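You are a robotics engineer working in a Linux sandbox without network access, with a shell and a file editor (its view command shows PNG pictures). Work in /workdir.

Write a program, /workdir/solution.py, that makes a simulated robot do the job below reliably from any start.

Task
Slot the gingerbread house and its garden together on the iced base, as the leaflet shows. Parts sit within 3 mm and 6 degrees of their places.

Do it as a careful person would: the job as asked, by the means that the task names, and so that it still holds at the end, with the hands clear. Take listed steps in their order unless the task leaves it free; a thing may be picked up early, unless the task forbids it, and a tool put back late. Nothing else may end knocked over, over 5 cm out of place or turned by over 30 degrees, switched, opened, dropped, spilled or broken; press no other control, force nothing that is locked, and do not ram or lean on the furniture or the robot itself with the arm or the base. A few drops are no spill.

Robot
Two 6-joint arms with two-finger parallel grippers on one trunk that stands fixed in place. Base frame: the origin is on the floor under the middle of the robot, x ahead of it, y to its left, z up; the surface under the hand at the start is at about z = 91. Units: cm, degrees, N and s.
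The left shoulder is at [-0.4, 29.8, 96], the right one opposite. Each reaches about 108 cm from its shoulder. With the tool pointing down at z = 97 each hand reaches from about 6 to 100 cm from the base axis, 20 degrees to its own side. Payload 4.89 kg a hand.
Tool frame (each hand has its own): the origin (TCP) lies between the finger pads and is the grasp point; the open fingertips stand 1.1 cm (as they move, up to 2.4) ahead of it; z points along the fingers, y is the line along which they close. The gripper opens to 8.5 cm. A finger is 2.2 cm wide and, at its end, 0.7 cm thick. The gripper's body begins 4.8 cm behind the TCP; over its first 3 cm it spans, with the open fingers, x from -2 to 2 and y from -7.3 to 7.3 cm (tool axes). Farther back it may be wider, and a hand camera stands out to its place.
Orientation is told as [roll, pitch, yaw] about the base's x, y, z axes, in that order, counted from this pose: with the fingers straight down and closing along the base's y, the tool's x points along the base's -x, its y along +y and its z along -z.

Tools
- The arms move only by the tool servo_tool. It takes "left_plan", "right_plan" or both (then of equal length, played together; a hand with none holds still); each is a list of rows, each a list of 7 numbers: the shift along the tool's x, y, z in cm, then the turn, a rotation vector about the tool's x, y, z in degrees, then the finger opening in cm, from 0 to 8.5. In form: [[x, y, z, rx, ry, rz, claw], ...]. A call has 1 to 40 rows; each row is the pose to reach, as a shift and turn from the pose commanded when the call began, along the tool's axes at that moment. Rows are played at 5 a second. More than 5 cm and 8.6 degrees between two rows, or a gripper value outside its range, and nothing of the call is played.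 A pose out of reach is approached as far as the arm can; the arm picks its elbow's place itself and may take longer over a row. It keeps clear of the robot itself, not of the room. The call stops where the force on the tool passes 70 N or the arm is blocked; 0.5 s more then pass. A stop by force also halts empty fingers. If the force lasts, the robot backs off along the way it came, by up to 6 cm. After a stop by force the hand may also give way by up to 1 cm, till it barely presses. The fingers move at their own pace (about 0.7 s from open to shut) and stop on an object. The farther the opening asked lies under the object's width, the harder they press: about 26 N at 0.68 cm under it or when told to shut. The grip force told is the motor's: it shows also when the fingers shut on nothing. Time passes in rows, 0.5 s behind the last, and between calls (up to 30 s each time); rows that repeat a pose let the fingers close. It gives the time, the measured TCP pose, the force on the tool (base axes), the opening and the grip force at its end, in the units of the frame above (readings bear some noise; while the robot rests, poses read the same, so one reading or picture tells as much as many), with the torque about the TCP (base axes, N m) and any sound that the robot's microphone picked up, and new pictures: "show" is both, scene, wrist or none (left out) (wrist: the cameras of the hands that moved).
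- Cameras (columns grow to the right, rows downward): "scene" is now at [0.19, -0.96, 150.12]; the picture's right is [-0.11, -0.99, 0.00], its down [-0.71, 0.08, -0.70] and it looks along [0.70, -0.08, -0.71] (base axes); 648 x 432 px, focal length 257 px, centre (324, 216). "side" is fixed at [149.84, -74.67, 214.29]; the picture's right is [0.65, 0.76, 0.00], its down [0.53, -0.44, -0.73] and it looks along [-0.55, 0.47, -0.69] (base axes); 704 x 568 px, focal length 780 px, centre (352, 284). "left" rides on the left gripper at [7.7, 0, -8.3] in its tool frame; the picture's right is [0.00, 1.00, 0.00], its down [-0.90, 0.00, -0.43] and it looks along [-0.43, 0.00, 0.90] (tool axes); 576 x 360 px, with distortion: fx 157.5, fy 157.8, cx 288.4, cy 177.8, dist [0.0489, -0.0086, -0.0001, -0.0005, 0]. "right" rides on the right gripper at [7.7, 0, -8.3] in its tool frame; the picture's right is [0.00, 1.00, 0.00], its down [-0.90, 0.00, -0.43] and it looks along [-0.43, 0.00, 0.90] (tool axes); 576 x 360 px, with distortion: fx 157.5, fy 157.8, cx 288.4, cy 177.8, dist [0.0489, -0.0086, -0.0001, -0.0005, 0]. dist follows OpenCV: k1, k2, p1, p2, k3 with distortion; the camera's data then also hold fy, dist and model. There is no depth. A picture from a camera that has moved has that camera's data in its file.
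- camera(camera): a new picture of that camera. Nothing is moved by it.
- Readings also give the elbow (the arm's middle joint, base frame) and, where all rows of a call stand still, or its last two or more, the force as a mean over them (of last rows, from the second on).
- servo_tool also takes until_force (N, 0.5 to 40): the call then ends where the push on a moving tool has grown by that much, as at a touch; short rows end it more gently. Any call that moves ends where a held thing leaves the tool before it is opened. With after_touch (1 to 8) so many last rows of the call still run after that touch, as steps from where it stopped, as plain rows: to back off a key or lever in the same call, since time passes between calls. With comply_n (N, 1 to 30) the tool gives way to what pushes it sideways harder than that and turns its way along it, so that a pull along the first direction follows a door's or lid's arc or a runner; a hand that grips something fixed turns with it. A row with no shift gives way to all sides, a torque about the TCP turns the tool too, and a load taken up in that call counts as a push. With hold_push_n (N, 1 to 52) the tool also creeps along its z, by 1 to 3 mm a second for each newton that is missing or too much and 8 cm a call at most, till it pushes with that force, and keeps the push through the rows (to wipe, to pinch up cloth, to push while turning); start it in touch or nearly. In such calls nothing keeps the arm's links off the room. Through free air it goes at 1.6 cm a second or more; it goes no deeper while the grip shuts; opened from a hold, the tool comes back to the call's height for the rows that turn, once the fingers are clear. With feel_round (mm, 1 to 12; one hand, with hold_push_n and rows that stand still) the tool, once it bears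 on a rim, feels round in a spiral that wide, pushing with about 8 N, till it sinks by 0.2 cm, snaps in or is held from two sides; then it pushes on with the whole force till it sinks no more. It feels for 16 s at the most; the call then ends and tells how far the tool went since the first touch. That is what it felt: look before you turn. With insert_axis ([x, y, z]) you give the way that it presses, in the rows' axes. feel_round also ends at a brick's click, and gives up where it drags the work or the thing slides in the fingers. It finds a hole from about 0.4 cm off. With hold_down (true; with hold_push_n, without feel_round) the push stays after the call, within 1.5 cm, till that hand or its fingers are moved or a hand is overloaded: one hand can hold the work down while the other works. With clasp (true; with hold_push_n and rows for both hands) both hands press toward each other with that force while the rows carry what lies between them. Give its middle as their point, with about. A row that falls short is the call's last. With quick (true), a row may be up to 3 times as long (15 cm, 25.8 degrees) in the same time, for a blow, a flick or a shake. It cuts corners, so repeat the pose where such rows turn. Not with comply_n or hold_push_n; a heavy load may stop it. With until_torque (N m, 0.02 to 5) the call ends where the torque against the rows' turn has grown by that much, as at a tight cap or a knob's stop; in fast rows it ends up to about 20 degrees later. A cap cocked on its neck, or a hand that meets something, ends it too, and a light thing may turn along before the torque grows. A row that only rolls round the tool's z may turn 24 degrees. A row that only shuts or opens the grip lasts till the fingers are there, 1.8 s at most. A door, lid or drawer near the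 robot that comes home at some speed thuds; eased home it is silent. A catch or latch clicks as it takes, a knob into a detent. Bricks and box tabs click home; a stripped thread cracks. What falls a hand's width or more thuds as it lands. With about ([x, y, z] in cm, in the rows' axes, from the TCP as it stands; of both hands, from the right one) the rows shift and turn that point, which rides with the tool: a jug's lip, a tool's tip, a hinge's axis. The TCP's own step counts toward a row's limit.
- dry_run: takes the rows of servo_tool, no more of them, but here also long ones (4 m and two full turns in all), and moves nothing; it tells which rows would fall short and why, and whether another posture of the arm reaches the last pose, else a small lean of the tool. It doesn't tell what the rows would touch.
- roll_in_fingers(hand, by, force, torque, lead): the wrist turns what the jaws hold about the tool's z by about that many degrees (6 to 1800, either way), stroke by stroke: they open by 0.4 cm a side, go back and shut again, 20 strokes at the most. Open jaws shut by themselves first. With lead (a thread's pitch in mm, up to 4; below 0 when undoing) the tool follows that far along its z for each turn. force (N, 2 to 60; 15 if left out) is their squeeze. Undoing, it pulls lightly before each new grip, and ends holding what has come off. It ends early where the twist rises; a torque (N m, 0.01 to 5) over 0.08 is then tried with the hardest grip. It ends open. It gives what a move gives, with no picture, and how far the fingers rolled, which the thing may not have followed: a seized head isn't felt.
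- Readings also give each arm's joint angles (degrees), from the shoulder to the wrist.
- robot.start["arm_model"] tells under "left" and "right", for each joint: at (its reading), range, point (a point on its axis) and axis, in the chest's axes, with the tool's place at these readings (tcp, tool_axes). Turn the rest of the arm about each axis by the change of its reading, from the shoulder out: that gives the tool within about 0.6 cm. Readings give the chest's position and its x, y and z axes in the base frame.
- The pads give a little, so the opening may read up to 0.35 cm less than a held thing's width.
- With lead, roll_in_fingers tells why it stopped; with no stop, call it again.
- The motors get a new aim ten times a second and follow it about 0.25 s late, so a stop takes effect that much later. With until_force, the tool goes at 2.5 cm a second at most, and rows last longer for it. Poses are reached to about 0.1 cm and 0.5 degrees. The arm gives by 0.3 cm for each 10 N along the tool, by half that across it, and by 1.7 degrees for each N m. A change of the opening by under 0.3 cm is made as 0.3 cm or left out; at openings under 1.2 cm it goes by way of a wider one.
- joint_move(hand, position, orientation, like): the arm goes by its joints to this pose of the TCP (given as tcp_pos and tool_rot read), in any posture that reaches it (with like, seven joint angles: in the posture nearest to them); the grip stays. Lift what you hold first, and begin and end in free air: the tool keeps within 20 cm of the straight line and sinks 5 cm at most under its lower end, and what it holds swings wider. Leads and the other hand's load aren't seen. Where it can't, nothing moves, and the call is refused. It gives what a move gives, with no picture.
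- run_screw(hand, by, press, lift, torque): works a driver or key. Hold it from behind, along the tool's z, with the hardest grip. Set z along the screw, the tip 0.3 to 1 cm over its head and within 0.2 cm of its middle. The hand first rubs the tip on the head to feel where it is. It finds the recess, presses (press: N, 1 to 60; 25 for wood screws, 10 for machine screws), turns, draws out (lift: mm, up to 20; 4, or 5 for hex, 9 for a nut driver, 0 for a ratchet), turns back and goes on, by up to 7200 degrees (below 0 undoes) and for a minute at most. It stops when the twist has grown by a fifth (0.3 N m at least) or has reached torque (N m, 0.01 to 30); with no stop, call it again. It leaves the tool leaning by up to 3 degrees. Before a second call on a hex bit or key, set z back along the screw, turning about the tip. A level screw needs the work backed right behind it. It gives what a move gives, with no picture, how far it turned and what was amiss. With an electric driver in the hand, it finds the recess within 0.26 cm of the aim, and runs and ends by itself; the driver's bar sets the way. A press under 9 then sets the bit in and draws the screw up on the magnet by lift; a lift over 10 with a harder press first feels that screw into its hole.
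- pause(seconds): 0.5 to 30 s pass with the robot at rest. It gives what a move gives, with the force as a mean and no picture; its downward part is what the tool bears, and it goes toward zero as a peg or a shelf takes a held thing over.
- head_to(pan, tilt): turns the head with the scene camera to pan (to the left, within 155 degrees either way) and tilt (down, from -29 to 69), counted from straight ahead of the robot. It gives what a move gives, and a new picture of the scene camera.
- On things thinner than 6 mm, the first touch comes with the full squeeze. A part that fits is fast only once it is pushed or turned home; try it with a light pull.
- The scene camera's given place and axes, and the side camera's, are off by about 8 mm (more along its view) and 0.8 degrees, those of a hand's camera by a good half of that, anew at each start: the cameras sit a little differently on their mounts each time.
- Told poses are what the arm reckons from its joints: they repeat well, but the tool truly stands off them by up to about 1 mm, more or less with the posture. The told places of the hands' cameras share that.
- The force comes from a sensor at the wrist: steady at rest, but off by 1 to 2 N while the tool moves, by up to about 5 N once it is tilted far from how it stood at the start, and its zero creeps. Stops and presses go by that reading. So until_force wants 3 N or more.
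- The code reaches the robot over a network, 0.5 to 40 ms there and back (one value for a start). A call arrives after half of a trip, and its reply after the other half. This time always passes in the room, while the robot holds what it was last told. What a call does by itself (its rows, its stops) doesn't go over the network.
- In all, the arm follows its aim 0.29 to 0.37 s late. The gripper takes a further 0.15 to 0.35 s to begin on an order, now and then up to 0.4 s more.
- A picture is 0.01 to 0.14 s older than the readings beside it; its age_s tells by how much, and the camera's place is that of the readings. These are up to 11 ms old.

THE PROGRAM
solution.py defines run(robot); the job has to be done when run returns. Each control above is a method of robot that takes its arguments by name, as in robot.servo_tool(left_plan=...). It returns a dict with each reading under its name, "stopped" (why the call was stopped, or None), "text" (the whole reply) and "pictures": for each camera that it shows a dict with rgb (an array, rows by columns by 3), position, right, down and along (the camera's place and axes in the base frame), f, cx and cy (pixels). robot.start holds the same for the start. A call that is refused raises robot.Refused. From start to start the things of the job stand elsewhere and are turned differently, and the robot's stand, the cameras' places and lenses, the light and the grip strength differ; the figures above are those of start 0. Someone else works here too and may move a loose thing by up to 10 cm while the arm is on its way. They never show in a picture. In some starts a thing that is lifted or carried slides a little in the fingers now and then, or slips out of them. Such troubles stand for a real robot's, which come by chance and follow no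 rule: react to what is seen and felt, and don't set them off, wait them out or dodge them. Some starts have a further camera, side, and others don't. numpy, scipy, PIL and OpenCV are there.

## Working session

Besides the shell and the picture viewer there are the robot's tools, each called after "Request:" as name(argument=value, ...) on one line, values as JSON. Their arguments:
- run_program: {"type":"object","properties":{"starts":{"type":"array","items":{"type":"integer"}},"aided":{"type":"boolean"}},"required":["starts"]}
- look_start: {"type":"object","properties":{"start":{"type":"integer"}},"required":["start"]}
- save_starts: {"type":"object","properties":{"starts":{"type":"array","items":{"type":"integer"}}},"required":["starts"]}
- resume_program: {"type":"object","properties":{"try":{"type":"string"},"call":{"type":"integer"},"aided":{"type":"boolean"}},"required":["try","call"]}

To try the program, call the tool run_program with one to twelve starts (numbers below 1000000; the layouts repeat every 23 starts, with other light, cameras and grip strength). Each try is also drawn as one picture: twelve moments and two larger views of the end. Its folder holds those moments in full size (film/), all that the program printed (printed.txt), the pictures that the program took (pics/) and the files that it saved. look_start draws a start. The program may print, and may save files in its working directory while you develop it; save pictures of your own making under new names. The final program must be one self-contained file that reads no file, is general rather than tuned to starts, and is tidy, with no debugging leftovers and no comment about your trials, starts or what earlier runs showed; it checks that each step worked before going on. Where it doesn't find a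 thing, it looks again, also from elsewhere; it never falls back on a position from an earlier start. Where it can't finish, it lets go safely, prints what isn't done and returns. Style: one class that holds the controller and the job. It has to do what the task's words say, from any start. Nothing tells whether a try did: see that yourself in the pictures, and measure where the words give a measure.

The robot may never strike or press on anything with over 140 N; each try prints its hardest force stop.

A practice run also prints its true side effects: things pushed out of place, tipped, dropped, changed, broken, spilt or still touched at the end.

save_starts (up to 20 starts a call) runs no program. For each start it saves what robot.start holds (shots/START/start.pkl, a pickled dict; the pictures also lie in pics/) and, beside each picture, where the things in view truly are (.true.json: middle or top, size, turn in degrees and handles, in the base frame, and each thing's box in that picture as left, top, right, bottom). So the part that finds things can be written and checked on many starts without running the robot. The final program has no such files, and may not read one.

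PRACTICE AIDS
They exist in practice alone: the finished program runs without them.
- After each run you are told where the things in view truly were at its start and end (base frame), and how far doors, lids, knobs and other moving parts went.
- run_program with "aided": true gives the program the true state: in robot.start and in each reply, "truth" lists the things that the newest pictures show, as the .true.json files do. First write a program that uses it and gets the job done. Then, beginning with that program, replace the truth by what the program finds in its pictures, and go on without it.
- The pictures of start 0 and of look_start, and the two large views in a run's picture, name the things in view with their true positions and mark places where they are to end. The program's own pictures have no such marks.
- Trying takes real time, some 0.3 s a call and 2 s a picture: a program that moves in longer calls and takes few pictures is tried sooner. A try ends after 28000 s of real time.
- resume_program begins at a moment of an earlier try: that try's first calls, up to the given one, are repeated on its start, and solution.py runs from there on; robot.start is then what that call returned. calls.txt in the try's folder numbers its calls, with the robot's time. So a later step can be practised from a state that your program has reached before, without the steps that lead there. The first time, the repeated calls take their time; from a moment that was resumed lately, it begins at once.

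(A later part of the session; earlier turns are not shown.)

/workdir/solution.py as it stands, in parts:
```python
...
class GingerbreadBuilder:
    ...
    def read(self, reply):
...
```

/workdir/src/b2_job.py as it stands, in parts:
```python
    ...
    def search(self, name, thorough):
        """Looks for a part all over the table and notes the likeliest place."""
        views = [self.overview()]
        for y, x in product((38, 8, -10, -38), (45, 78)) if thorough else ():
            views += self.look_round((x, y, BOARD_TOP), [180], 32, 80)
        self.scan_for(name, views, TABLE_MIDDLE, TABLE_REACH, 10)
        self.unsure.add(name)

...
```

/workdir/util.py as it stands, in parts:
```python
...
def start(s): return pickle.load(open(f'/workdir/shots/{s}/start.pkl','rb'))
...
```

Request:
run_program(starts=[138,142,144,146,148,150,151,152,154,156,159,160])

```text
start 138: the program ran to its end; ended at 2520 s after 726 calls; force stops 0; side effects: none; picture: runs/060_start138/film.png
truly, at the start (base frame, cm): iced base middle [52.3, 0.2, 93.4], turned 46.0 degrees; window gable middle [75.7, 28.3, 99.1], turned -86.0 degrees; door gable middle [71.3, 28.0, 99.1], turned -86.0 degrees; gingerbread wall middle [66.8, 27.7, 95.5], turned -86.0 degrees; gingerbread roof middle [46.6, 26.1, 93.5], turned -97.0 degrees; gingerbread wall middle [62.3, 27.5, 95.5], turned -86.0 degrees; gingerbread roof middle [52.2, -37.9, 93.5], turned -70.0 degrees; candy stick middle [62.4, -27.7, 93.6], turned 4.0 degrees; lower tree half middle [75.4, -21.8, 96.9], turned -86.0 degrees; lower tree half middle [76.1, -31.8, 96.9], turned -86.0 degrees; pointed tree half middle [79.6, -21.5, 97.4], turned -86.0 degrees; pointed tree half middle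 [80.3, -31.5, 97.4], turned -86.0 degrees; gingerbread fence middle [71.2, -22.1, 94.8], turned -86.0 degrees; gingerbread fence middle [71.9, -32.1, 94.8], turned -86.0 degrees; red lollipop middle [81.2, 6.4, 94.2], turned 178.0 degrees; yellow lollipop middle [48.7, -25.4, 92.5], turned 42.0 degrees
truly, at the end (base frame, cm): iced base middle [52.3, 0.2, 93.4], turned 46.0 degrees; window gable middle [43.0, 2.8, 100.0], turned 46.0 degrees; door gable middle [49.5, -3.4, 100.0], turned 46.0 degrees; gingerbread wall middle [49.7, 3.4, 97.6], turned 136.0 degrees; gingerbread roof middle [43.1, -3.5, 104.0], turned -134.0 degrees; gingerbread wall middle [42.8, -3.8, 97.6], turned 136.0 degrees; gingerbread roof middle [49.3, 2.9, 104.0], turned 46.0 degrees; candy stick middle [46.2, -0.2, 107.3], turned -134.0 degrees; lower tree half middle [54.9, 10.9, 97.8], turned 46.0 degrees; lower tree half middle [62.0, 4.0, 97.8], turned 46.0 degrees; pointed tree half middle [54.8, 10.9, 99.5], turned 136.0 degrees; pointed tree half middle [62.0, 4.0, 99.5], turned 136.0 degrees; gingerbread fence middle [51.9, -13.4, 95.7], turned 46.0 degrees; gingerbread fence middle [59.7, -5.4, 95.7], turned 46.0 degrees; red lollipop middle [50.3, -9.7, 96.6], turned -116.0 degrees; yellow lollipop middle [55.9, -3.9, 96.6], turned 133.0 degrees
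The house and its garden are complete.

start 142: the program ran to its end; ended at 2935 s after 867 calls; force stops 0; side effects: none; picture: runs/060_start142/film.png
truly, at the start (base frame, cm): iced base middle [53.4, 13.4, 93.4], turned -29.0 degrees; window gable middle [81.1, 37.2, 99.1], turned -92.0 degrees; door gable middle [76.6, 37.3, 99.1], turned -92.0 degrees; gingerbread wall middle [72.1, 37.5, 95.5], turned -92.0 degrees; gingerbread roof middle [57.0, 41.7, 93.5], turned 50.0 degrees; gingerbread wall middle [67.6, 37.6, 95.5], turned -92.0 degrees; gingerbread roof middle [50.5, -24.4, 93.5], turned 175.0 degrees; candy stick middle [62.3, -17.2, 93.6], turned -2.0 degrees; lower tree half middle [75.9, -12.7, 96.9], turned -92.0 degrees; lower tree half middle [75.5, -22.7, 96.9], turned -92.0 degrees; pointed tree half middle [80.1, -12.8, 97.4], turned -92.0 degrees; pointed tree half middle [79.7, -22.8, 97.4], turned -92.0 degrees; gingerbread fence middle [71.7, -12.5, 94.8], turned -92.0 degrees; gingerbread fence middle [71.3, -22.5, 94.8], turned -92.0 degrees; red lollipop middle [82.7, -5.9, 92.6], turned -66.0 degrees; yellow lollipop middle [78.2, 6.1, 93.0], turned -67.0 degrees
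truly, at the end (base frame, cm): iced base middle [53.5, 13.4, 93.4], turned -29.0 degrees; window gable middle [53.6, 23.0, 100.0], turned -29.0 degrees; door gable middle [49.2, 15.1, 100.0], turned -29.0 degrees; gingerbread wall middle [55.8, 16.6, 97.6], turned 60.0 degrees; gingerbread roof middle [55.3, 16.9, 104.0], turned -29.0 degrees; gingerbread wall middle [47.1, 21.6, 97.6], turned 60.0 degrees; gingerbread roof middle [47.6, 21.3, 104.0], turned -29.0 degrees; candy stick middle [51.4, 19.1, 107.3], turned 151.0 degrees; lower tree half middle [64.4, 13.5, 97.8], turned -29.0 degrees; lower tree half middle [59.5, 4.8, 97.8], turned -29.0 degrees; pointed tree half middle [64.3, 13.4, 99.5], turned -119.0 degrees; pointed tree half middle [59.5, 4.8, 99.5], turned 60.0 degrees; gingerbread fence middle [40.2, 10.3, 95.7], turned -30.0 degrees; gingerbread fence middle [49.9, 4.8, 95.7], turned -30.0 degrees; red lollipop middle [43.4, 12.7, 96.6], turned -46.0 degrees; yellow lollipop middle [50.4, 8.8, 96.6], turned -170.0 degrees
The house and its garden are complete.

start 144: the program ran to its end; ended at 2884 s after 873 calls; force stops 0; side effects: none; picture: runs/060_start144/film.png
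truly, at the start (base frame, cm): iced base middle [60.6, 9.6, 93.4], turned -73.0 degrees; window gable middle [85.2, 36.1, 99.1], turned -89.0 degrees; door gable middle [80.7, 36.0, 99.1], turned -89.0 degrees; gingerbread wall middle [76.2, 35.9, 95.5], turned -89.0 degrees; gingerbread roof middle [53.3, 41.8, 93.3], turned 68.0 degrees; gingerbread wall middle [71.7, 35.8, 95.5], turned -89.0 degrees; gingerbread roof middle [54.0, -25.4, 93.3], turned 122.0 degrees; candy stick middle [69.6, -19.3, 93.6], turned 1.0 degrees; lower tree half middle [82.9, -13.9, 96.9], turned -89.0 degrees; lower tree half middle [83.1, -23.9, 96.9], turned -89.0 degrees; pointed tree half middle [87.1, -13.8, 97.4], turned -89.0 degrees; pointed tree half middle [87.3, -23.8, 97.4], turned -89.0 degrees; gingerbread fence middle [78.7, -14.0, 94.8], turned -89.0 degrees; gingerbread fence middle [78.9, -24.0, 94.8], turned -89.0 degrees; red lollipop middle [87.1, -5.5, 93.0], turned -145.0 degrees; yellow lollipop middle [83.8, 1.3, 93.0], turned 132.0 degrees
truly, at the end (base frame, cm): iced base middle [60.6, 9.6, 93.4], turned -73.0 degrees; window gable middle [67.4, 16.4, 100.0], turned -73.0 degrees; door gable middle [58.8, 13.8, 100.0], turned -73.0 degrees; gingerbread wall middle [64.5, 10.3, 97.6], turned 17.0 degrees; gingerbread roof middle [64.5, 10.8, 104.0], turned -73.0 degrees; gingerbread wall middle [61.6, 19.8, 97.6], turned 17.0 degrees; gingerbread roof middle [61.7, 19.3, 104.0], turned 107.0 degrees; candy stick middle [62.9, 15.0, 107.3], turned 107.0 degrees; lower tree half middle [68.6, 2.1, 97.8], turned -73.0 degrees; lower tree half middle [59.0, -0.8, 97.8], turned -73.0 degrees; pointed tree half middle [68.5, 2.1, 99.5], turned -163.0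 degrees; pointed tree half middle [59.0, -0.7, 99.5], turned 17.0 degrees; gingerbread fence middle [48.9, 16.6, 95.7], turned -73.0 degrees; gingerbread fence middle [52.1, 5.9, 95.7], turned -73.0 degrees; red lollipop middle [52.9, 16.2, 96.6], turned 135.0 degrees; yellow lollipop middle [55.1, 8.5, 96.6], turned 88.0 degrees
The house and its garden are complete.

start 146: the program ran to its end; ended at 2925 s after 844 calls; force stops 0; side effects: none; picture: runs/060_start146/film.png
truly, at the start (base frame, cm): iced base middle [64.7, 15.5, 93.4], turned 87.0 degrees; window gable middle [73.2, 43.6, 99.1], turned -85.0 degrees; door gable middle [68.7, 43.2, 99.1], turned -85.0 degrees; gingerbread wall middle [64.2, 42.8, 95.5], turned -85.0 degrees; gingerbread roof middle [52.9, 40.3, 93.5], turned 7.0 degrees; gingerbread wall middle [59.7, 42.5, 95.5], turned -85.0 degrees; gingerbread roof middle [42.1, -3.6, 93.0], turned -154.0 degrees; candy stick middle [60.8, -12.6, 93.6], turned 5.0 degrees; lower tree half middle [73.8, -6.6, 96.9], turned -85.0 degrees; lower tree half middle [74.6, -16.5, 96.9], turned -85.0 degrees; pointed tree half middle [77.9, -6.2, 97.4], turned -85.0 degrees; pointed tree half middle [78.7, -16.2, 97.4], turned -85.0 degrees; gingerbread fence middle [69.6, -6.9, 94.8], turned -85.0 degrees; gingerbread fence middle [70.4, -16.9, 94.8], turned -85.0 degrees; red lollipop middle [78.5, -24.5, 94.2], turned 119.0 degrees; yellow lollipop middle [48.1, 9.6, 93.0], turned 32.0 degrees
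truly, at the end (base frame, cm): iced base middle [64.7, 15.5, 93.4], turned 87.0 degrees; window gable middle [55.9, 11.5, 100.0], turned 87.0 degrees; door gable middle [65.0, 11.0, 100.0], turned 87.0 degrees; gingerbread wall middle [60.8, 16.2, 97.6], turned 177.0 degrees; gingerbread roof middle [60.9, 15.6, 104.0], turned 87.0 degrees; gingerbread wall middle [60.2, 6.3, 97.6], turned 177.0 degrees; gingerbread roof middle [60.2, 6.8, 104.0], turned 87.0 degrees; candy stick middle [60.5, 11.2, 107.3], turned -93.0 degrees; lower tree half middle [59.7, 25.3, 97.8], turned 87.0 degrees; lower tree half middle [69.8, 24.7, 97.8], turned 87.0 degrees; pointed tree half middle [59.7, 25.3, 99.5], turned 177.0 degrees; pointed tree half middle [69.7, 24.8, 99.5], turned -3.0 degrees; gingerbread fence middle [73.3, 4.9, 95.7], turned 87.0 degrees; gingerbread fence middle [74.0, 16.1, 95.7], turned -93.0 degrees; red lollipop middle [69.8, 6.7, 96.6], turned 42.0 degrees; yellow lollipop middle [70.2, 14.8, 96.6], turned -62.0 degrees
The house and its garden are complete.

start 148: the program ran to its end; ended at 2626 s after 779 calls; force stops 0; side effects: none; picture: runs/060_start148/film.png
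truly, at the start (base frame, cm): iced base middle [60.6, 6.8, 93.4], turned -158.0 degrees; window gable middle [76.2, 32.9, 99.1], turned -92.0 degrees; door gable middle [71.7, 33.1, 99.1], turned -92.0 degrees; gingerbread wall middle [67.2, 33.2, 95.5], turned -92.0 degrees; gingerbread roof middle [48.3, 42.5, 93.5], turned -46.0 degrees; gingerbread wall middle [62.7, 33.3, 95.5], turned -92.0 degrees; gingerbread roof middle [82.3, -24.2, 93.0], turned 1.0 degrees; candy stick middle [57.8, -21.6, 93.6], turned -2.0 degrees; lower tree half middle [71.3, -16.9, 96.9], turned -92.0 degrees; lower tree half middle [71.0, -26.9, 96.9], turned -92.0 degrees; pointed tree half middle [75.5, -17.1, 97.4], turned -92.0 degrees; pointed tree half middle [75.2, -27.1, 97.4], turned -92.0 degrees; gingerbread fence middle [67.1, -16.8, 94.8], turned -92.0 degrees; gingerbread fence middle [66.8, -26.8, 94.8], turned -92.0 degrees; red lollipop middle [54.1, -29.5, 93.0], turned -69.0 degrees; yellow lollipop middle [54.0, -34.8, 92.5], turned 175.0 degrees
truly, at the end (base frame, cm): iced base middle [60.6, 6.8, 93.4], turned -158.0 degrees; window gable middle [67.9, 0.6, 100.0], turned -158.0 degrees; door gable middle [64.5, 9.0, 100.0], turned -158.0 degrees; gingerbread wall middle [61.6, 3.0, 97.6], turned -68.0 degrees; gingerbread roof middle [70.4, 6.4, 104.0], turned -158.0 degrees; gingerbread wall middle [70.8, 6.6, 97.6], turned -68.0 degrees; gingerbread roof middle [62.1, 3.1, 104.0], turned -158.0 degrees; candy stick middle [66.2, 4.8, 107.3], turned 22.0 degrees; lower tree half middle [53.8, -1.8, 97.8], turned -158.0 degrees; lower tree half middle [50.1, 7.5, 97.8], turned -158.0 degrees; pointed tree half middle [53.7, -1.8, 99.5], turned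 -68.0 degrees; pointed tree half middle [50.1, 7.5, 99.5], turned -68.0 degrees; gingerbread fence middle [66.5, 19.1, 95.7], turned -158.0 degrees; gingerbread fence middle [56.1, 14.9, 95.7], turned -158.0 degrees; red lollipop middle [66.4, 15.0, 96.6], turned 60.0 degrees; yellow lollipop middle [59.0, 12.1, 96.6], turned 57.0 degrees
The house and its garden are complete.

start 150: the program ran to its end; ended at 3304 s after 961 calls; force stops 0; side effects: none; picture: runs/060_start150/film.png
truly, at the start (base frame, cm): iced base middle [59.2, 13.2, 93.4], turned -82.0 degrees; window gable middle [69.5, 42.5, 99.1], turned -82.0 degrees; door gable middle [65.1, 41.8, 99.1], turned -82.0 degrees; gingerbread wall middle [60.6, 41.2, 95.5], turned -82.0 degrees; gingerbread roof middle [40.8, 35.6, 93.5], turned 87.0 degrees; gingerbread wall middle [56.2, 40.5, 95.5], turned -82.0 degrees; gingerbread roof middle [48.3, -11.4, 93.5], turned 112.0 degrees; candy stick middle [60.9, -14.4, 93.6], turned 8.0 degrees; lower tree half middle [73.4, -7.5, 96.9], turned -82.0 degrees; lower tree half middle [74.9, -17.4, 96.9], turned -82.0 degrees; pointed tree half middle [77.6, -6.9, 97.4], turned -82.0 degrees; pointed tree half middle [79.1, -16.7, 97.4], turned -82.0 degrees; gingerbread fence middle [69.3, -8.1, 94.8], turned -82.0 degrees; gingerbread fence middle [70.7, -18.0, 94.8], turned -82.0 degrees; red lollipop middle [64.0, -22.6, 93.0], turned 5.0 degrees; yellow lollipop middle [76.1, 3.7, 93.0], turned -94.0 degrees
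truly, at the end (base frame, cm): iced base middle [59.2, 13.1, 93.4], turned -82.0 degrees; window gable middle [66.9, 18.9, 100.0], turned -82.0 degrees; door gable middle [58.1, 17.6, 100.0], turned -82.0 degrees; gingerbread wall middle [63.2, 13.3, 97.6], turned 8.0 degrees; gingerbread roof middle [63.2, 13.8, 104.0], turned 98.0 degrees; gingerbread wall middle [61.7, 23.1, 97.6], turned 9.0 degrees; gingerbread roof middle [61.8, 22.6, 104.0], turned -82.0 degrees; candy stick middle [62.5, 18.2, 107.3], turned 98.0 degrees; lower tree half middle [66.1, 4.6, 97.8], turned -81.0 degrees; lower tree half middle [56.1, 3.1, 97.8], turned -82.0 degrees; pointed tree half middle [66.1, 4.6, 99.5], turned 9.0 degrees; pointed tree half middle [56.1, 3.1, 99.5], turned 9.0 degrees; gingerbread fence middle [48.7, 21.7, 95.7], turned -81.0 degrees; gingerbread fence middle [50.3, 10.8, 95.7], turned -81.0 degrees; red lollipop middle [52.6, 20.7, 96.6], turned 131.0 degrees; yellow lollipop middle [53.7, 12.8, 96.6], turned 80.0 degrees
The house and its garden are complete.

start 151: the program ran to its end; ended at 2672 s after 775 calls; force stops 0; side effects: none; picture: runs/060_start151/film.png
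truly, at the start (base frame, cm): iced base middle [59.0, -9.3, 93.4], turned -98.0 degrees; window gable middle [77.1, 16.0, 99.1], turned -98.0 degrees; door gable middle [72.6, 16.6, 99.1], turned -98.0 degrees; gingerbread wall middle [68.2, 17.2, 95.5], turned -98.0 degrees; gingerbread roof middle [52.6, 26.6, 93.5], turned 58.0 degrees; gingerbread wall middle [63.7, 17.8, 95.5], turned -98.0 degrees; gingerbread roof middle [42.5, -29.7, 93.5], turned 90.0 degrees; candy stick middle [52.9, -36.2, 93.6], turned -8.0 degrees; lower tree half middle [66.9, -33.1, 96.9], turned -98.0 degrees; lower tree half middle [65.5, -43.0, 96.9], turned -98.0 degrees; pointed tree half middle [71.0, -33.7, 97.4], turned -98.0 degrees; pointed tree half middle [69.7, -43.6, 97.4], turned -98.0 degrees; gingerbread fence middle [62.7, -32.5, 94.8], turned -98.0 degrees; gingerbread fence middle [61.4, -42.4, 94.8], turned -98.0 degrees; red lollipop middle [47.5, -40.6, 93.0], turned -161.0 degrees; yellow lollipop middle [75.9, -23.7, 94.2], turned -46.0 degrees
truly, at the end (base frame, cm): iced base middle [59.0, -9.3, 93.4], turned -98.0 degrees; window gable middle [68.1, -6.0, 100.0], turned -98.0 degrees; door gable middle [59.1, -4.7, 100.0], turned -98.0 degrees; gingerbread wall middle [63.0, -10.4, 97.6], turned -8.0 degrees; gingerbread roof middle [62.9, -9.8, 104.0], turned 82.0 degrees; gingerbread wall middle [64.2, -0.4, 97.6], turned -8.0 degrees; gingerbread roof middle [64.4, -1.0, 104.0], turned 82.0 degrees; candy stick middle [63.6, -5.4, 107.3], turned 82.0 degrees; lower tree half middle [63.2, -19.5, 97.8], turned -98.0 degrees; lower tree half middle [53.3, -18.1, 97.8], turned -98.0 degrees; pointed tree half middle [63.2, -19.5, 99.5], turned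 -8.0 degrees; pointed tree half middle [53.2, -18.1, 99.5], turned -8.0 degrees; gingerbread fence middle [51.3, 1.9, 95.7], turned -98.0 degrees; gingerbread fence middle [49.7, -9.2, 95.7], turned -98.0 degrees; red lollipop middle [54.7, -0.1, 96.6], turned 115.0 degrees; yellow lollipop middle [53.6, -8.1, 96.6], turned -41.0 degrees
The house and its garden are complete.

start 152: the program ran to its end; ended at 2622 s after 789 calls; force stops 0; side effects: none; picture: runs/060_start152/film.png
truly, at the start (base frame, cm): iced base middle [43.4, -0.6, 93.4], turned 119.0 degrees; window gable middle [73.3, 26.2, 99.1], turned -91.0 degrees; door gable middle [68.8, 26.3, 99.1], turned -91.0 degrees; gingerbread wall middle [64.3, 26.4, 95.5], turned -91.0 degrees; gingerbread roof middle [39.2, 29.3, 93.1], turned -109.0 degrees; gingerbread wall middle [59.8, 26.5, 95.5], turned -91.0 degrees; gingerbread roof middle [40.7, -30.2, 93.4], turned 105.0 degrees; candy stick middle [55.1, -28.4, 93.6], turned -1.0 degrees; lower tree half middle [68.6, -23.7, 96.9], turned -91.0 degrees; lower tree half middle [68.4, -33.7, 96.9], turned -91.0 degrees; pointed tree half middle [72.8, -23.8, 97.4], turned -91.0 degrees; pointed tree half middle [72.5, -33.8, 97.4], turned -92.0 degrees; gingerbread fence middle [64.4, -23.6, 94.8], turned -91.0 degrees; gingerbread fence middle [64.2, -33.6, 94.8], turned -91.0 degrees; red lollipop middle [75.3, -36.4, 93.8], turned 88.0 degrees; yellow lollipop middle [72.2, -4.9, 93.0], turned 129.0 degrees
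truly, at the end (base frame, cm): iced base middle [43.4, -0.6, 93.4], turned 119.0 degrees; window gable middle [38.2, -8.7, 100.0], turned 119.0 degrees; door gable middle [46.1, -4.4, 100.0], turned 119.0 degrees; gingerbread wall middle [39.8, -2.1, 97.6], turned -151.0 degrees; gingerbread roof middle [44.3, -10.4, 104.0], turned -61.0 degrees; gingerbread wall middle [44.6, -10.9, 97.6], turned -151.0 degrees; gingerbread roof middle [40.0, -2.6, 104.0], turned 119.0 degrees; candy stick middle [42.3, -6.5, 107.3], turned -61.0 degrees; lower tree half middle [34.0, 5.0, 97.8], turned 119.0 degrees; lower tree half middle [42.8, 9.8, 97.8], turned 119.0 degrees; pointed tree half middle [34.1, 4.9, 99.5], turned -151.0 degrees; pointed tree half middle [42.8, 9.7, 99.5], turned -151.0 degrees; gingerbread fence middle [56.3, -5.1, 95.7], turned 119.0 degrees; gingerbread fence middle [51.0, 4.7, 95.7], turned 119.0 degrees; red lollipop middle [52.4, -5.5, 96.6], turned 116.0 degrees; yellow lollipop middle [48.5, 1.5, 96.6], turned -68.0 degrees
truly, parts that move: island top drawer slides from 0 (shut) to 418 (open) mm: 0 at the start, 0 to 0 on the way, 0 at the end
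The house and its garden are complete.

start 154: the program ran to its end; ended at 2819 s after 836 calls; force stops 0; side effects: none; picture: runs/060_start154/film.png
truly, at the start (base frame, cm): iced base middle [53.0, 13.6, 93.4], turned 2.0 degrees; window gable middle [77.7, 36.4, 99.1], turned -92.0 degrees; door gable middle [73.2, 36.5, 99.1], turned -92.0 degrees; gingerbread wall middle [68.7, 36.7, 95.5], turned -92.0 degrees; gingerbread roof middle [42.8, 38.6, 93.0], turned -16.0 degrees; gingerbread wall middle [64.2, 36.8, 95.5], turned -92.0 degrees; gingerbread roof middle [48.1, -20.3, 93.5], turned -50.0 degrees; candy stick middle [59.0, -18.0, 93.6], turned -2.0 degrees; lower tree half middle [72.6, -13.5, 96.9], turned -92.0 degrees; lower tree half middle [72.2, -23.5, 96.9], turned -92.0 degrees; pointed tree half middle [76.8, -13.6, 97.4], turned -92.0 degrees; pointed tree half middle [76.4, -23.6, 97.4], turned -92.0 degrees; gingerbread fence middle [68.4, -13.3, 94.8], turned -92.0 degrees; gingerbread fence middle [68.0, -23.3, 94.8], turned -92.0 degrees; red lollipop middle [75.7, -6.1, 93.0], turned 137.0 degrees; yellow lollipop middle [45.2, -1.9, 92.4], turned -64.0 degrees
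truly, at the end (base frame, cm): iced base middle [53.0, 13.6, 93.4], turned 2.0 degrees; window gable middle [48.2, 22.0, 100.0], turned 2.0 degrees; door gable middle [48.5, 13.0, 100.0], turned 2.0 degrees; gingerbread wall middle [53.4, 17.6, 97.6], turned 92.0 degrees; gingerbread roof middle [52.8, 17.7, 104.0], turned -178.0 degrees; gingerbread wall middle [43.4, 17.3, 97.6], turned 92.0 degrees; gingerbread roof middle [43.9, 17.3, 104.0], turned 2.0 degrees; candy stick middle [48.4, 17.5, 107.3], turned -178.0 degrees; lower tree half middle [62.4, 19.5, 97.8], turned 2.0 degrees; lower tree half middle [62.7, 9.5, 97.8], turned 2.0 degrees; pointed tree half middle [62.3, 19.5, 99.5], turned 92.0 degrees; pointed tree half middle [62.7, 9.5, 99.5], turned 92.0 degrees; gingerbread fence middle [43.2, 4.1, 95.7], turned 2.0 degrees; gingerbread fence middle [54.5, 4.4, 95.7], turned 2.0 degrees; red lollipop middle [44.7, 7.8, 96.6], turned -120.0 degrees; yellow lollipop middle [52.8, 8.1, 96.6], turned -105.0 degrees
The house and its garden are complete.

start 156: the program ran to its end; ended at 2668 s after 776 calls; force stops 0; side effects: none; picture: runs/060_start156/film.png
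truly, at the start (base frame, cm): iced base middle [56.8, 12.1, 93.4], turned 11.0 degrees; window gable middle [82.0, 37.3, 99.1], turned -93.0 degrees; door gable middle [77.5, 37.6, 99.1], turned -93.0 degrees; gingerbread wall middle [73.0, 37.9, 95.5], turned -93.0 degrees; gingerbread roof middle [50.2, 39.2, 93.3], turned -156.0 degrees; gingerbread wall middle [68.5, 38.1, 95.5], turned -93.0 degrees; gingerbread roof middle [45.1, -14.8, 93.1], turned 154.0 degrees; candy stick middle [61.9, -16.6, 93.6], turned -3.0 degrees; lower tree half middle [75.6, -12.4, 96.9], turned -93.0 degrees; lower tree half middle [75.0, -22.4, 96.9], turned -93.0 degrees; pointed tree half middle [79.8, -12.6, 97.4], turned -93.0 degrees; pointed tree half middle [79.2, -22.6, 97.4], turned -93.0 degrees; gingerbread fence middle [71.4, -12.1, 94.8], turned -93.0 degrees; gingerbread fence middle [70.8, -22.1, 94.8], turned -93.0 degrees; red lollipop middle [80.4, 12.0, 93.0], turned -99.0 degrees; yellow lollipop middle [84.2, 4.4, 92.5], turned -85.0 degrees
truly, at the end (base frame, cm): iced base middle [56.8, 12.1, 93.4], turned 11.0 degrees; window gable middle [50.7, 19.6, 100.0], turned 11.0 degrees; door gable middle [52.4, 10.8, 100.0], turned 11.0 degrees; gingerbread wall middle [56.5, 16.1, 97.6], turned 101.0 degrees; gingerbread roof middle [55.9, 16.0, 104.0], turned 11.0 degrees; gingerbread wall middle [46.6, 14.3, 97.6], turned 101.0 degrees; gingerbread roof middle [47.1, 14.4, 104.0], turned 11.0 degrees; candy stick middle [51.5, 15.2, 107.3], turned -169.0 degrees; lower tree half middle [65.0, 19.3, 97.8], turned 10.0 degrees; lower tree half middle [67.0, 9.5, 97.8], turned 11.0 degrees; pointed tree half middle [65.0, 19.3, 99.5], turned -80.0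 degrees; pointed tree half middle [66.9, 9.6, 99.5], turned 101.0 degrees; gingerbread fence middle [48.5, 1.2, 95.7], turned 11.0 degrees; gingerbread fence middle [59.5, 3.3, 95.7], turned 11.0 degrees; red lollipop middle [49.5, 5.1, 96.6], turned -179.0 degrees; yellow lollipop middle [57.3, 6.6, 96.6], turned -172.0 degrees
The house and its garden are complete.

start 159: the program ran to its end; ended at 2826 s after 772 calls; force stops 0; side effects: none; picture: runs/060_start159/film.png
truly, at the start (base frame, cm): iced base middle [49.9, -2.7, 93.4], turned -81.0 degrees; window gable middle [75.7, 33.4, 99.1], turned -82.0 degrees; door gable middle [71.2, 32.8, 99.1], turned -82.0 degrees; gingerbread wall middle [66.8, 32.2, 95.5], turned -82.0 degrees; gingerbread roof middle [42.6, 33.2, 93.2], turned -151.0 degrees; gingerbread wall middle [62.3, 31.6, 95.5], turned -82.0 degrees; gingerbread roof middle [49.5, -29.2, 93.0], turned -5.0 degrees; candy stick middle [66.2, -23.4, 93.6], turned 8.0 degrees; lower tree half middle [78.8, -16.6, 96.9], turned -82.0 degrees; lower tree half middle [80.2, -26.6, 96.9], turned -82.0 degrees; pointed tree half middle [83.0, -16.1, 97.4], turned -82.0 degrees; pointed tree half middle [84.3, -26.0, 97.4], turned -82.0 degrees; gingerbread fence middle [74.7, -17.2, 94.8], turned -82.0 degrees; gingerbread fence middle [76.0, -27.1, 94.8], turned -82.0 degrees; red lollipop middle [76.8, 10.3, 93.0], turned 29.0 degrees; yellow lollipop middle [74.9, -4.7, 93.0], turned 151.0 degrees
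truly, at the end (base frame, cm): iced base middle [49.9, -2.7, 93.4], turned -81.0 degrees; window gable middle [57.6, 3.2, 100.0], turned -81.0 degrees; door gable middle [48.7, 1.7, 100.0], turned -81.0 degrees; gingerbread wall middle [53.9, -2.5, 97.6], turned 9.0 degrees; gingerbread roof middle [53.9, -1.9, 104.0], turned 99.0 degrees; gingerbread wall middle [52.3, 7.4, 97.6], turned 9.0 degrees; gingerbread roof middle [52.4, 6.8, 104.0], turned -81.0 degrees; candy stick middle [53.1, 2.4, 107.3], turned 99.0 degrees; lower tree half middle [56.9, -11.1, 97.8], turned -81.0 degrees; lower tree half middle [47.0, -12.8, 97.8], turned -81.0 degrees; pointed tree half middle [57.0, -11.2, 99.5], turned 9.0 degrees; pointed tree half middle [47.0, -12.8, 99.5], turned 9.0 degrees; gingerbread fence middle [39.2, 5.8, 95.7], turned -81.0 degrees; gingerbread fence middle [41.0, -5.3, 95.7], turned -80.0 degrees; red lollipop middle [43.2, 4.8, 96.6], turned 68.0 degrees; yellow lollipop middle [44.5, -3.1, 96.6], turned 66.0 degrees
The house and its garden are complete.

start 160: the program ran to its end; ended at 2610 s after 761 calls; force stops 0; side effects: none; picture: runs/060_start160/film.png
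truly, at the start (base frame, cm): iced base middle [64.8, 3.3, 93.4], turned 88.0 degrees; window gable middle [72.7, 32.5, 99.1], turned -92.0 degrees; door gable middle [68.2, 32.6, 99.1], turned -92.0 degrees; gingerbread wall middle [63.7, 32.7, 95.5], turned -92.0 degrees; gingerbread roof middle [48.7, 40.9, 93.5], turned -167.0 degrees; gingerbread wall middle [59.2, 32.9, 95.5], turned -92.0 degrees; gingerbread roof middle [40.9, -23.1, 93.5], turned 145.0 degrees; candy stick middle [54.2, -22.0, 93.6], turned -2.0 degrees; lower tree half middle [67.7, -17.4, 96.9], turned -92.0 degrees; lower tree half middle [67.4, -27.4, 96.9], turned -92.0 degrees; pointed tree half middle [71.9, -17.5, 97.4], turned -92.0 degrees; pointed tree half middle [71.6, -27.5, 97.4], turned -92.0 degrees; gingerbread fence middle [63.5, -17.3, 94.8], turned -92.0 degrees; gingerbread fence middle [63.2, -27.3, 94.8], turned -92.0 degrees; red lollipop middle [47.1, 11.6, 93.0], turned -9.0 degrees; yellow lollipop middle [40.9, -6.7, 92.5], turned -140.0 degrees
truly, at the end (base frame, cm): iced base middle [64.8, 3.3, 93.4], turned 88.0 degrees; window gable middle [56.2, -0.8, 100.0], turned 88.0 degrees; door gable middle [65.2, -1.2, 100.0], turned 88.0 degrees; gingerbread wall middle [60.9, 4.0, 97.6], turned 178.0 degrees; gingerbread roof middle [60.9, 3.4, 104.0], turned 88.0 degrees; gingerbread wall middle [60.5, -6.0, 97.6], turned 178.0 degrees; gingerbread roof middle [60.5, -5.5, 104.0], turned -92.0 degrees; candy stick middle [60.7, -1.0, 107.3], turned -92.0 degrees; lower tree half middle [59.7, 13.0, 97.8], turned 87.0 degrees; lower tree half middle [69.7, 12.6, 97.8], turned 88.0 degrees; pointed tree half middle [59.7, 12.9, 99.5], turned 177.0 degrees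; pointed tree half middle [69.7, 12.6, 99.5], turned 178.0 degrees; gingerbread fence middle [73.7, -7.2, 95.7], turned 88.0 degrees; gingerbread fence middle [74.1, 4.0, 95.7], turned 88.0 degrees; red lollipop middle [70.0, -5.4, 96.6], turned -146.0 degrees; yellow lollipop middle [70.3, 2.5, 96.6], turned 140.0 degrees
The house and its garden are complete.
```

```bash
cd /workdir && cmp solution.py final_060.py && echo same && wc -l solution.py && python3 -c "import ast;ast.parse(open('solution.py').read());print('ok')" && ls -d tries/* 2>/dev/null | tail -40; ls
```

```text
same
2033 solution.py
ok
ba.npy
ba.py
cal010.pkl
dev.py
e1.py
e10.py
e11.py
e12.py
e13.py
e14.py
e15.py
e16.py
e17.py
e18.py
e2.py
e20.py
e21.py
e3.py
e4.py
e5.py
e6.py
e7.py
e8.py
e9.py
ed.py
fin_tmp.py
final_060.py
gab.py
leaf.pkl
lg
lgs
lib0.py
log.txt
mk
mkr
mks
mont.py
pics
runs
s17.out
sb.py
shots
solution.py
src
src_029
src_036
src_040
src_042
src_052
src_056
src_060
start0
sv.py
sw.py
synth.out
synth.py
t1.py
t10.py
t11.py
t115.py
t12.py
t13.py
t14.py
t15.py
t16.py
t17.py
t18.py
t19.py
t2.py
t20.py
t21.py
t22.py
t23.py
t24.py
t25.py
t26.py
t27.py
t28.py
t29.py
t3.py
t30.py
t31.py
t32.py
t33.py
t34.py
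t35.py
t36.py
t37.py
t38.py
t39.py
t4.py
t40.py
t41.py
t42.py
t43.py
t44.py
t45.py
t46.py
t47.py
t48.py
t49.py
t5.py
t50.py
t51.py
t52.py
t53.py
t54.py
t55.py
t56.py
t57.py
t58.py
t59.py
t6.py
t60.py
t61.py
t62.py
t63.py
t64.py
t65.py
t66.py
t67.py
t68.py
t69.py
t7.py
t70.py
t8.py
t87.py
t87b.py
t9.py
t97.pkl
t97.py
t97b.py
t97c.py
t97d.py
t_fix.py
tb.out
tb.py
tri
util.py
v.png
var.py
```

```bash
cd /workdir; ls runs | tail -45; python3 - <<'E'
import os,re
s=set()
for d in os.listdir('runs'):
    m=re.search(r'start(\d+)',d)
    if m: s.add(int(m.group(1)))
print(sorted(s))
print('shots',sorted(int(x) for x in os.listdir('shots') if x.isdigit()))
done=[138,142,144,146,148,150,151,152,154,156,159,160]
l=sorted(x%23 for x in done);print(l,[x for x in range(23) if x not in l])
E
```

```text
048_start8
048_start87
048_start9
052_start100
052_start102
052_start104
052_start105
052_start106
052_start87
052_start900058
052_start93
052_start94
052_start96
052_start97
052_start98
053_start87
054_start87
055_start87
056_start115
056_start116
056_start117
056_start118
056_start120
056_start122
056_start124
056_start126
056_start130
056_start132
056_start134
056_start135
057_start115
058_start115
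059_start115
060_start138
060_start142
060_start144
060_start146
060_start148
060_start150
060_start151
060_start152
060_start154
060_start156
060_start159
060_start160
[0, 1, 2, 3, 4, 5, 6, 7, 8, 9, 10, 11, 12, 13, 14, 15, 16, 17, 18, 19, 20, 21, 22, 23, 24, 28, 30, 31, 33, 35, 37, 38, 40, 41, 42, 46, 48, 49, 50, 52, 55, 57, 59, 62, 63, 66, 67, 68, 69, 70, 72, 73, 74, 76, 77, 78, 79, 80, 85, 86, 87, 88, 89, 90, 91, 92, 93, 94, 95, 96, 97, 98, 99, 100, 101, 102, 103, 104, 105, 106, 107, 115, 116, 117, 118, 120, 122, 124, 126, 130, 132, 134, 135, 138, 142, 144, 146, 148, 150, 151, 152, 154, 156, 159, 160, 900058]
shots [0, 1, 2, 3, 4, 5, 6, 7, 8, 9, 10, 11, 12, 13, 14, 15, 16, 17, 18, 19, 20, 21, 22, 87, 1000, 1001, 1002, 1003, 1004, 1005, 1006, 1007, 1008, 1009, 1010, 1011, 1012, 1013, 1014, 1015, 1016, 1017, 1018, 1019, 2000, 2001, 2002, 2003, 2004, 2005, 2006, 2007, 2008, 2009, 2010, 2011, 2012, 2013, 2014, 2015, 2016, 2017, 2018, 2019, 500020, 500021, 500022, 500023, 500024, 500025, 500026, 500027, 500028, 500029, 500030, 500031, 500032, 500033, 500034, 500035, 500036, 500037, 500038, 500039, 900040, 900041, 900042, 900043, 900044, 900045, 900046, 900047, 900048, 900049, 900050, 900051, 900052, 900053, 900054, 900055, 900056, 900057, 900058, 900059]
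[0, 4, 6, 8, 10, 12, 13, 14, 16, 18, 21, 22] [1, 2, 3, 5, 7, 9, 11, 15, 17, 19, 20]
```

```bash
cd /workdir && ls -la --time-style=full-iso runs | tail -30; ls runs/060_start138 | head
```

```text
drwxr-xr-x   4 agent agent 4096 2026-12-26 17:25:54.916136443 +0000 053_start87
drwxr-xr-x   4 agent agent 4096 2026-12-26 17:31:28.896152409 +0000 054_start87
drwxr-xr-x   4 agent agent 4096 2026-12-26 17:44:35.852190030 +0000 055_start87
drwxr-xr-x   4 agent agent 4096 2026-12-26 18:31:43.236325197 +0000 056_start115
drwxr-xr-x   4 agent agent 4096 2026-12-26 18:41:27.596353133 +0000 056_start116
drwxr-xr-x   4 agent agent 4096 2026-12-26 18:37:05.784340617 +0000 056_start117
drwxr-xr-x   4 agent agent 4096 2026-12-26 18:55:11.156392505 +0000 056_start118
drwxr-xr-x   4 agent agent 4096 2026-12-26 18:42:19.004355591 +0000 056_start120
drwxr-xr-x   4 agent agent 4096 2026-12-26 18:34:12.092332313 +0000 056_start122
drwxr-xr-x   4 agent agent 4096 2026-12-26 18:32:21.028327004 +0000 056_start124
drwxr-xr-x   4 agent agent 4096 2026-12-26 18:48:16.628372687 +0000 056_start126
drwxr-xr-x   4 agent agent 4096 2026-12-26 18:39:46.772348313 +0000 056_start130
drwxr-xr-x   4 agent agent 4096 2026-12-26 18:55:27.200393272 +0000 056_start132
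drwxr-xr-x   4 agent agent 4096 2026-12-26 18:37:41.896342343 +0000 056_start134
drwxr-xr-x   4 agent agent 4096 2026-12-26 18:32:54.292328594 +0000 056_start135
drwxr-xr-x   4 agent agent 4096 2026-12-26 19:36:27.260510878 +0000 057_start115
drwxr-xr-x   4 agent agent 4096 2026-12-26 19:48:38.684545844 +0000 058_start115
drwxr-xr-x   4 agent agent 4096 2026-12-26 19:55:35.656565778 +0000 059_start115
drwxr-xr-x   4 agent agent 4096 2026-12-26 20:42:34.268700526 +0000 060_start138
drwxr-xr-x   4 agent agent 4096 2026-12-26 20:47:32.672714791 +0000 060_start142
drwxr-xr-x   4 agent agent 4096 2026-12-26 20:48:21.292717116 +0000 060_start144
drwxr-xr-x   4 agent agent 4096 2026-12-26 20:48:19.784717044 +0000 060_start146
drwxr-xr-x   4 agent agent 4096 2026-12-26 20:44:05.864704905 +0000 060_start148
drwxr-xr-x   4 agent agent 4096 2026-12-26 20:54:46.884735549 +0000 060_start150
drwxr-xr-x   4 agent agent 4096 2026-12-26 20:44:29.156706018 +0000 060_start151
drwxr-xr-x   4 agent agent 4096 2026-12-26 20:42:42.164700903 +0000 060_start152
drwxr-xr-x   4 agent agent 4096 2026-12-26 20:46:14.584711058 +0000 060_start154
drwxr-xr-x   4 agent agent 4096 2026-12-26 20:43:20.436702733 +0000 060_start156
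drwxr-xr-x   4 agent agent 4096 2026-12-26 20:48:17.956716956 +0000 060_start159
drwxr-xr-x   4 agent agent 4096 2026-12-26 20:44:49.168706975 +0000 060_start160
calls.txt
film
film.png
pics
printed.txt
solution.py
```

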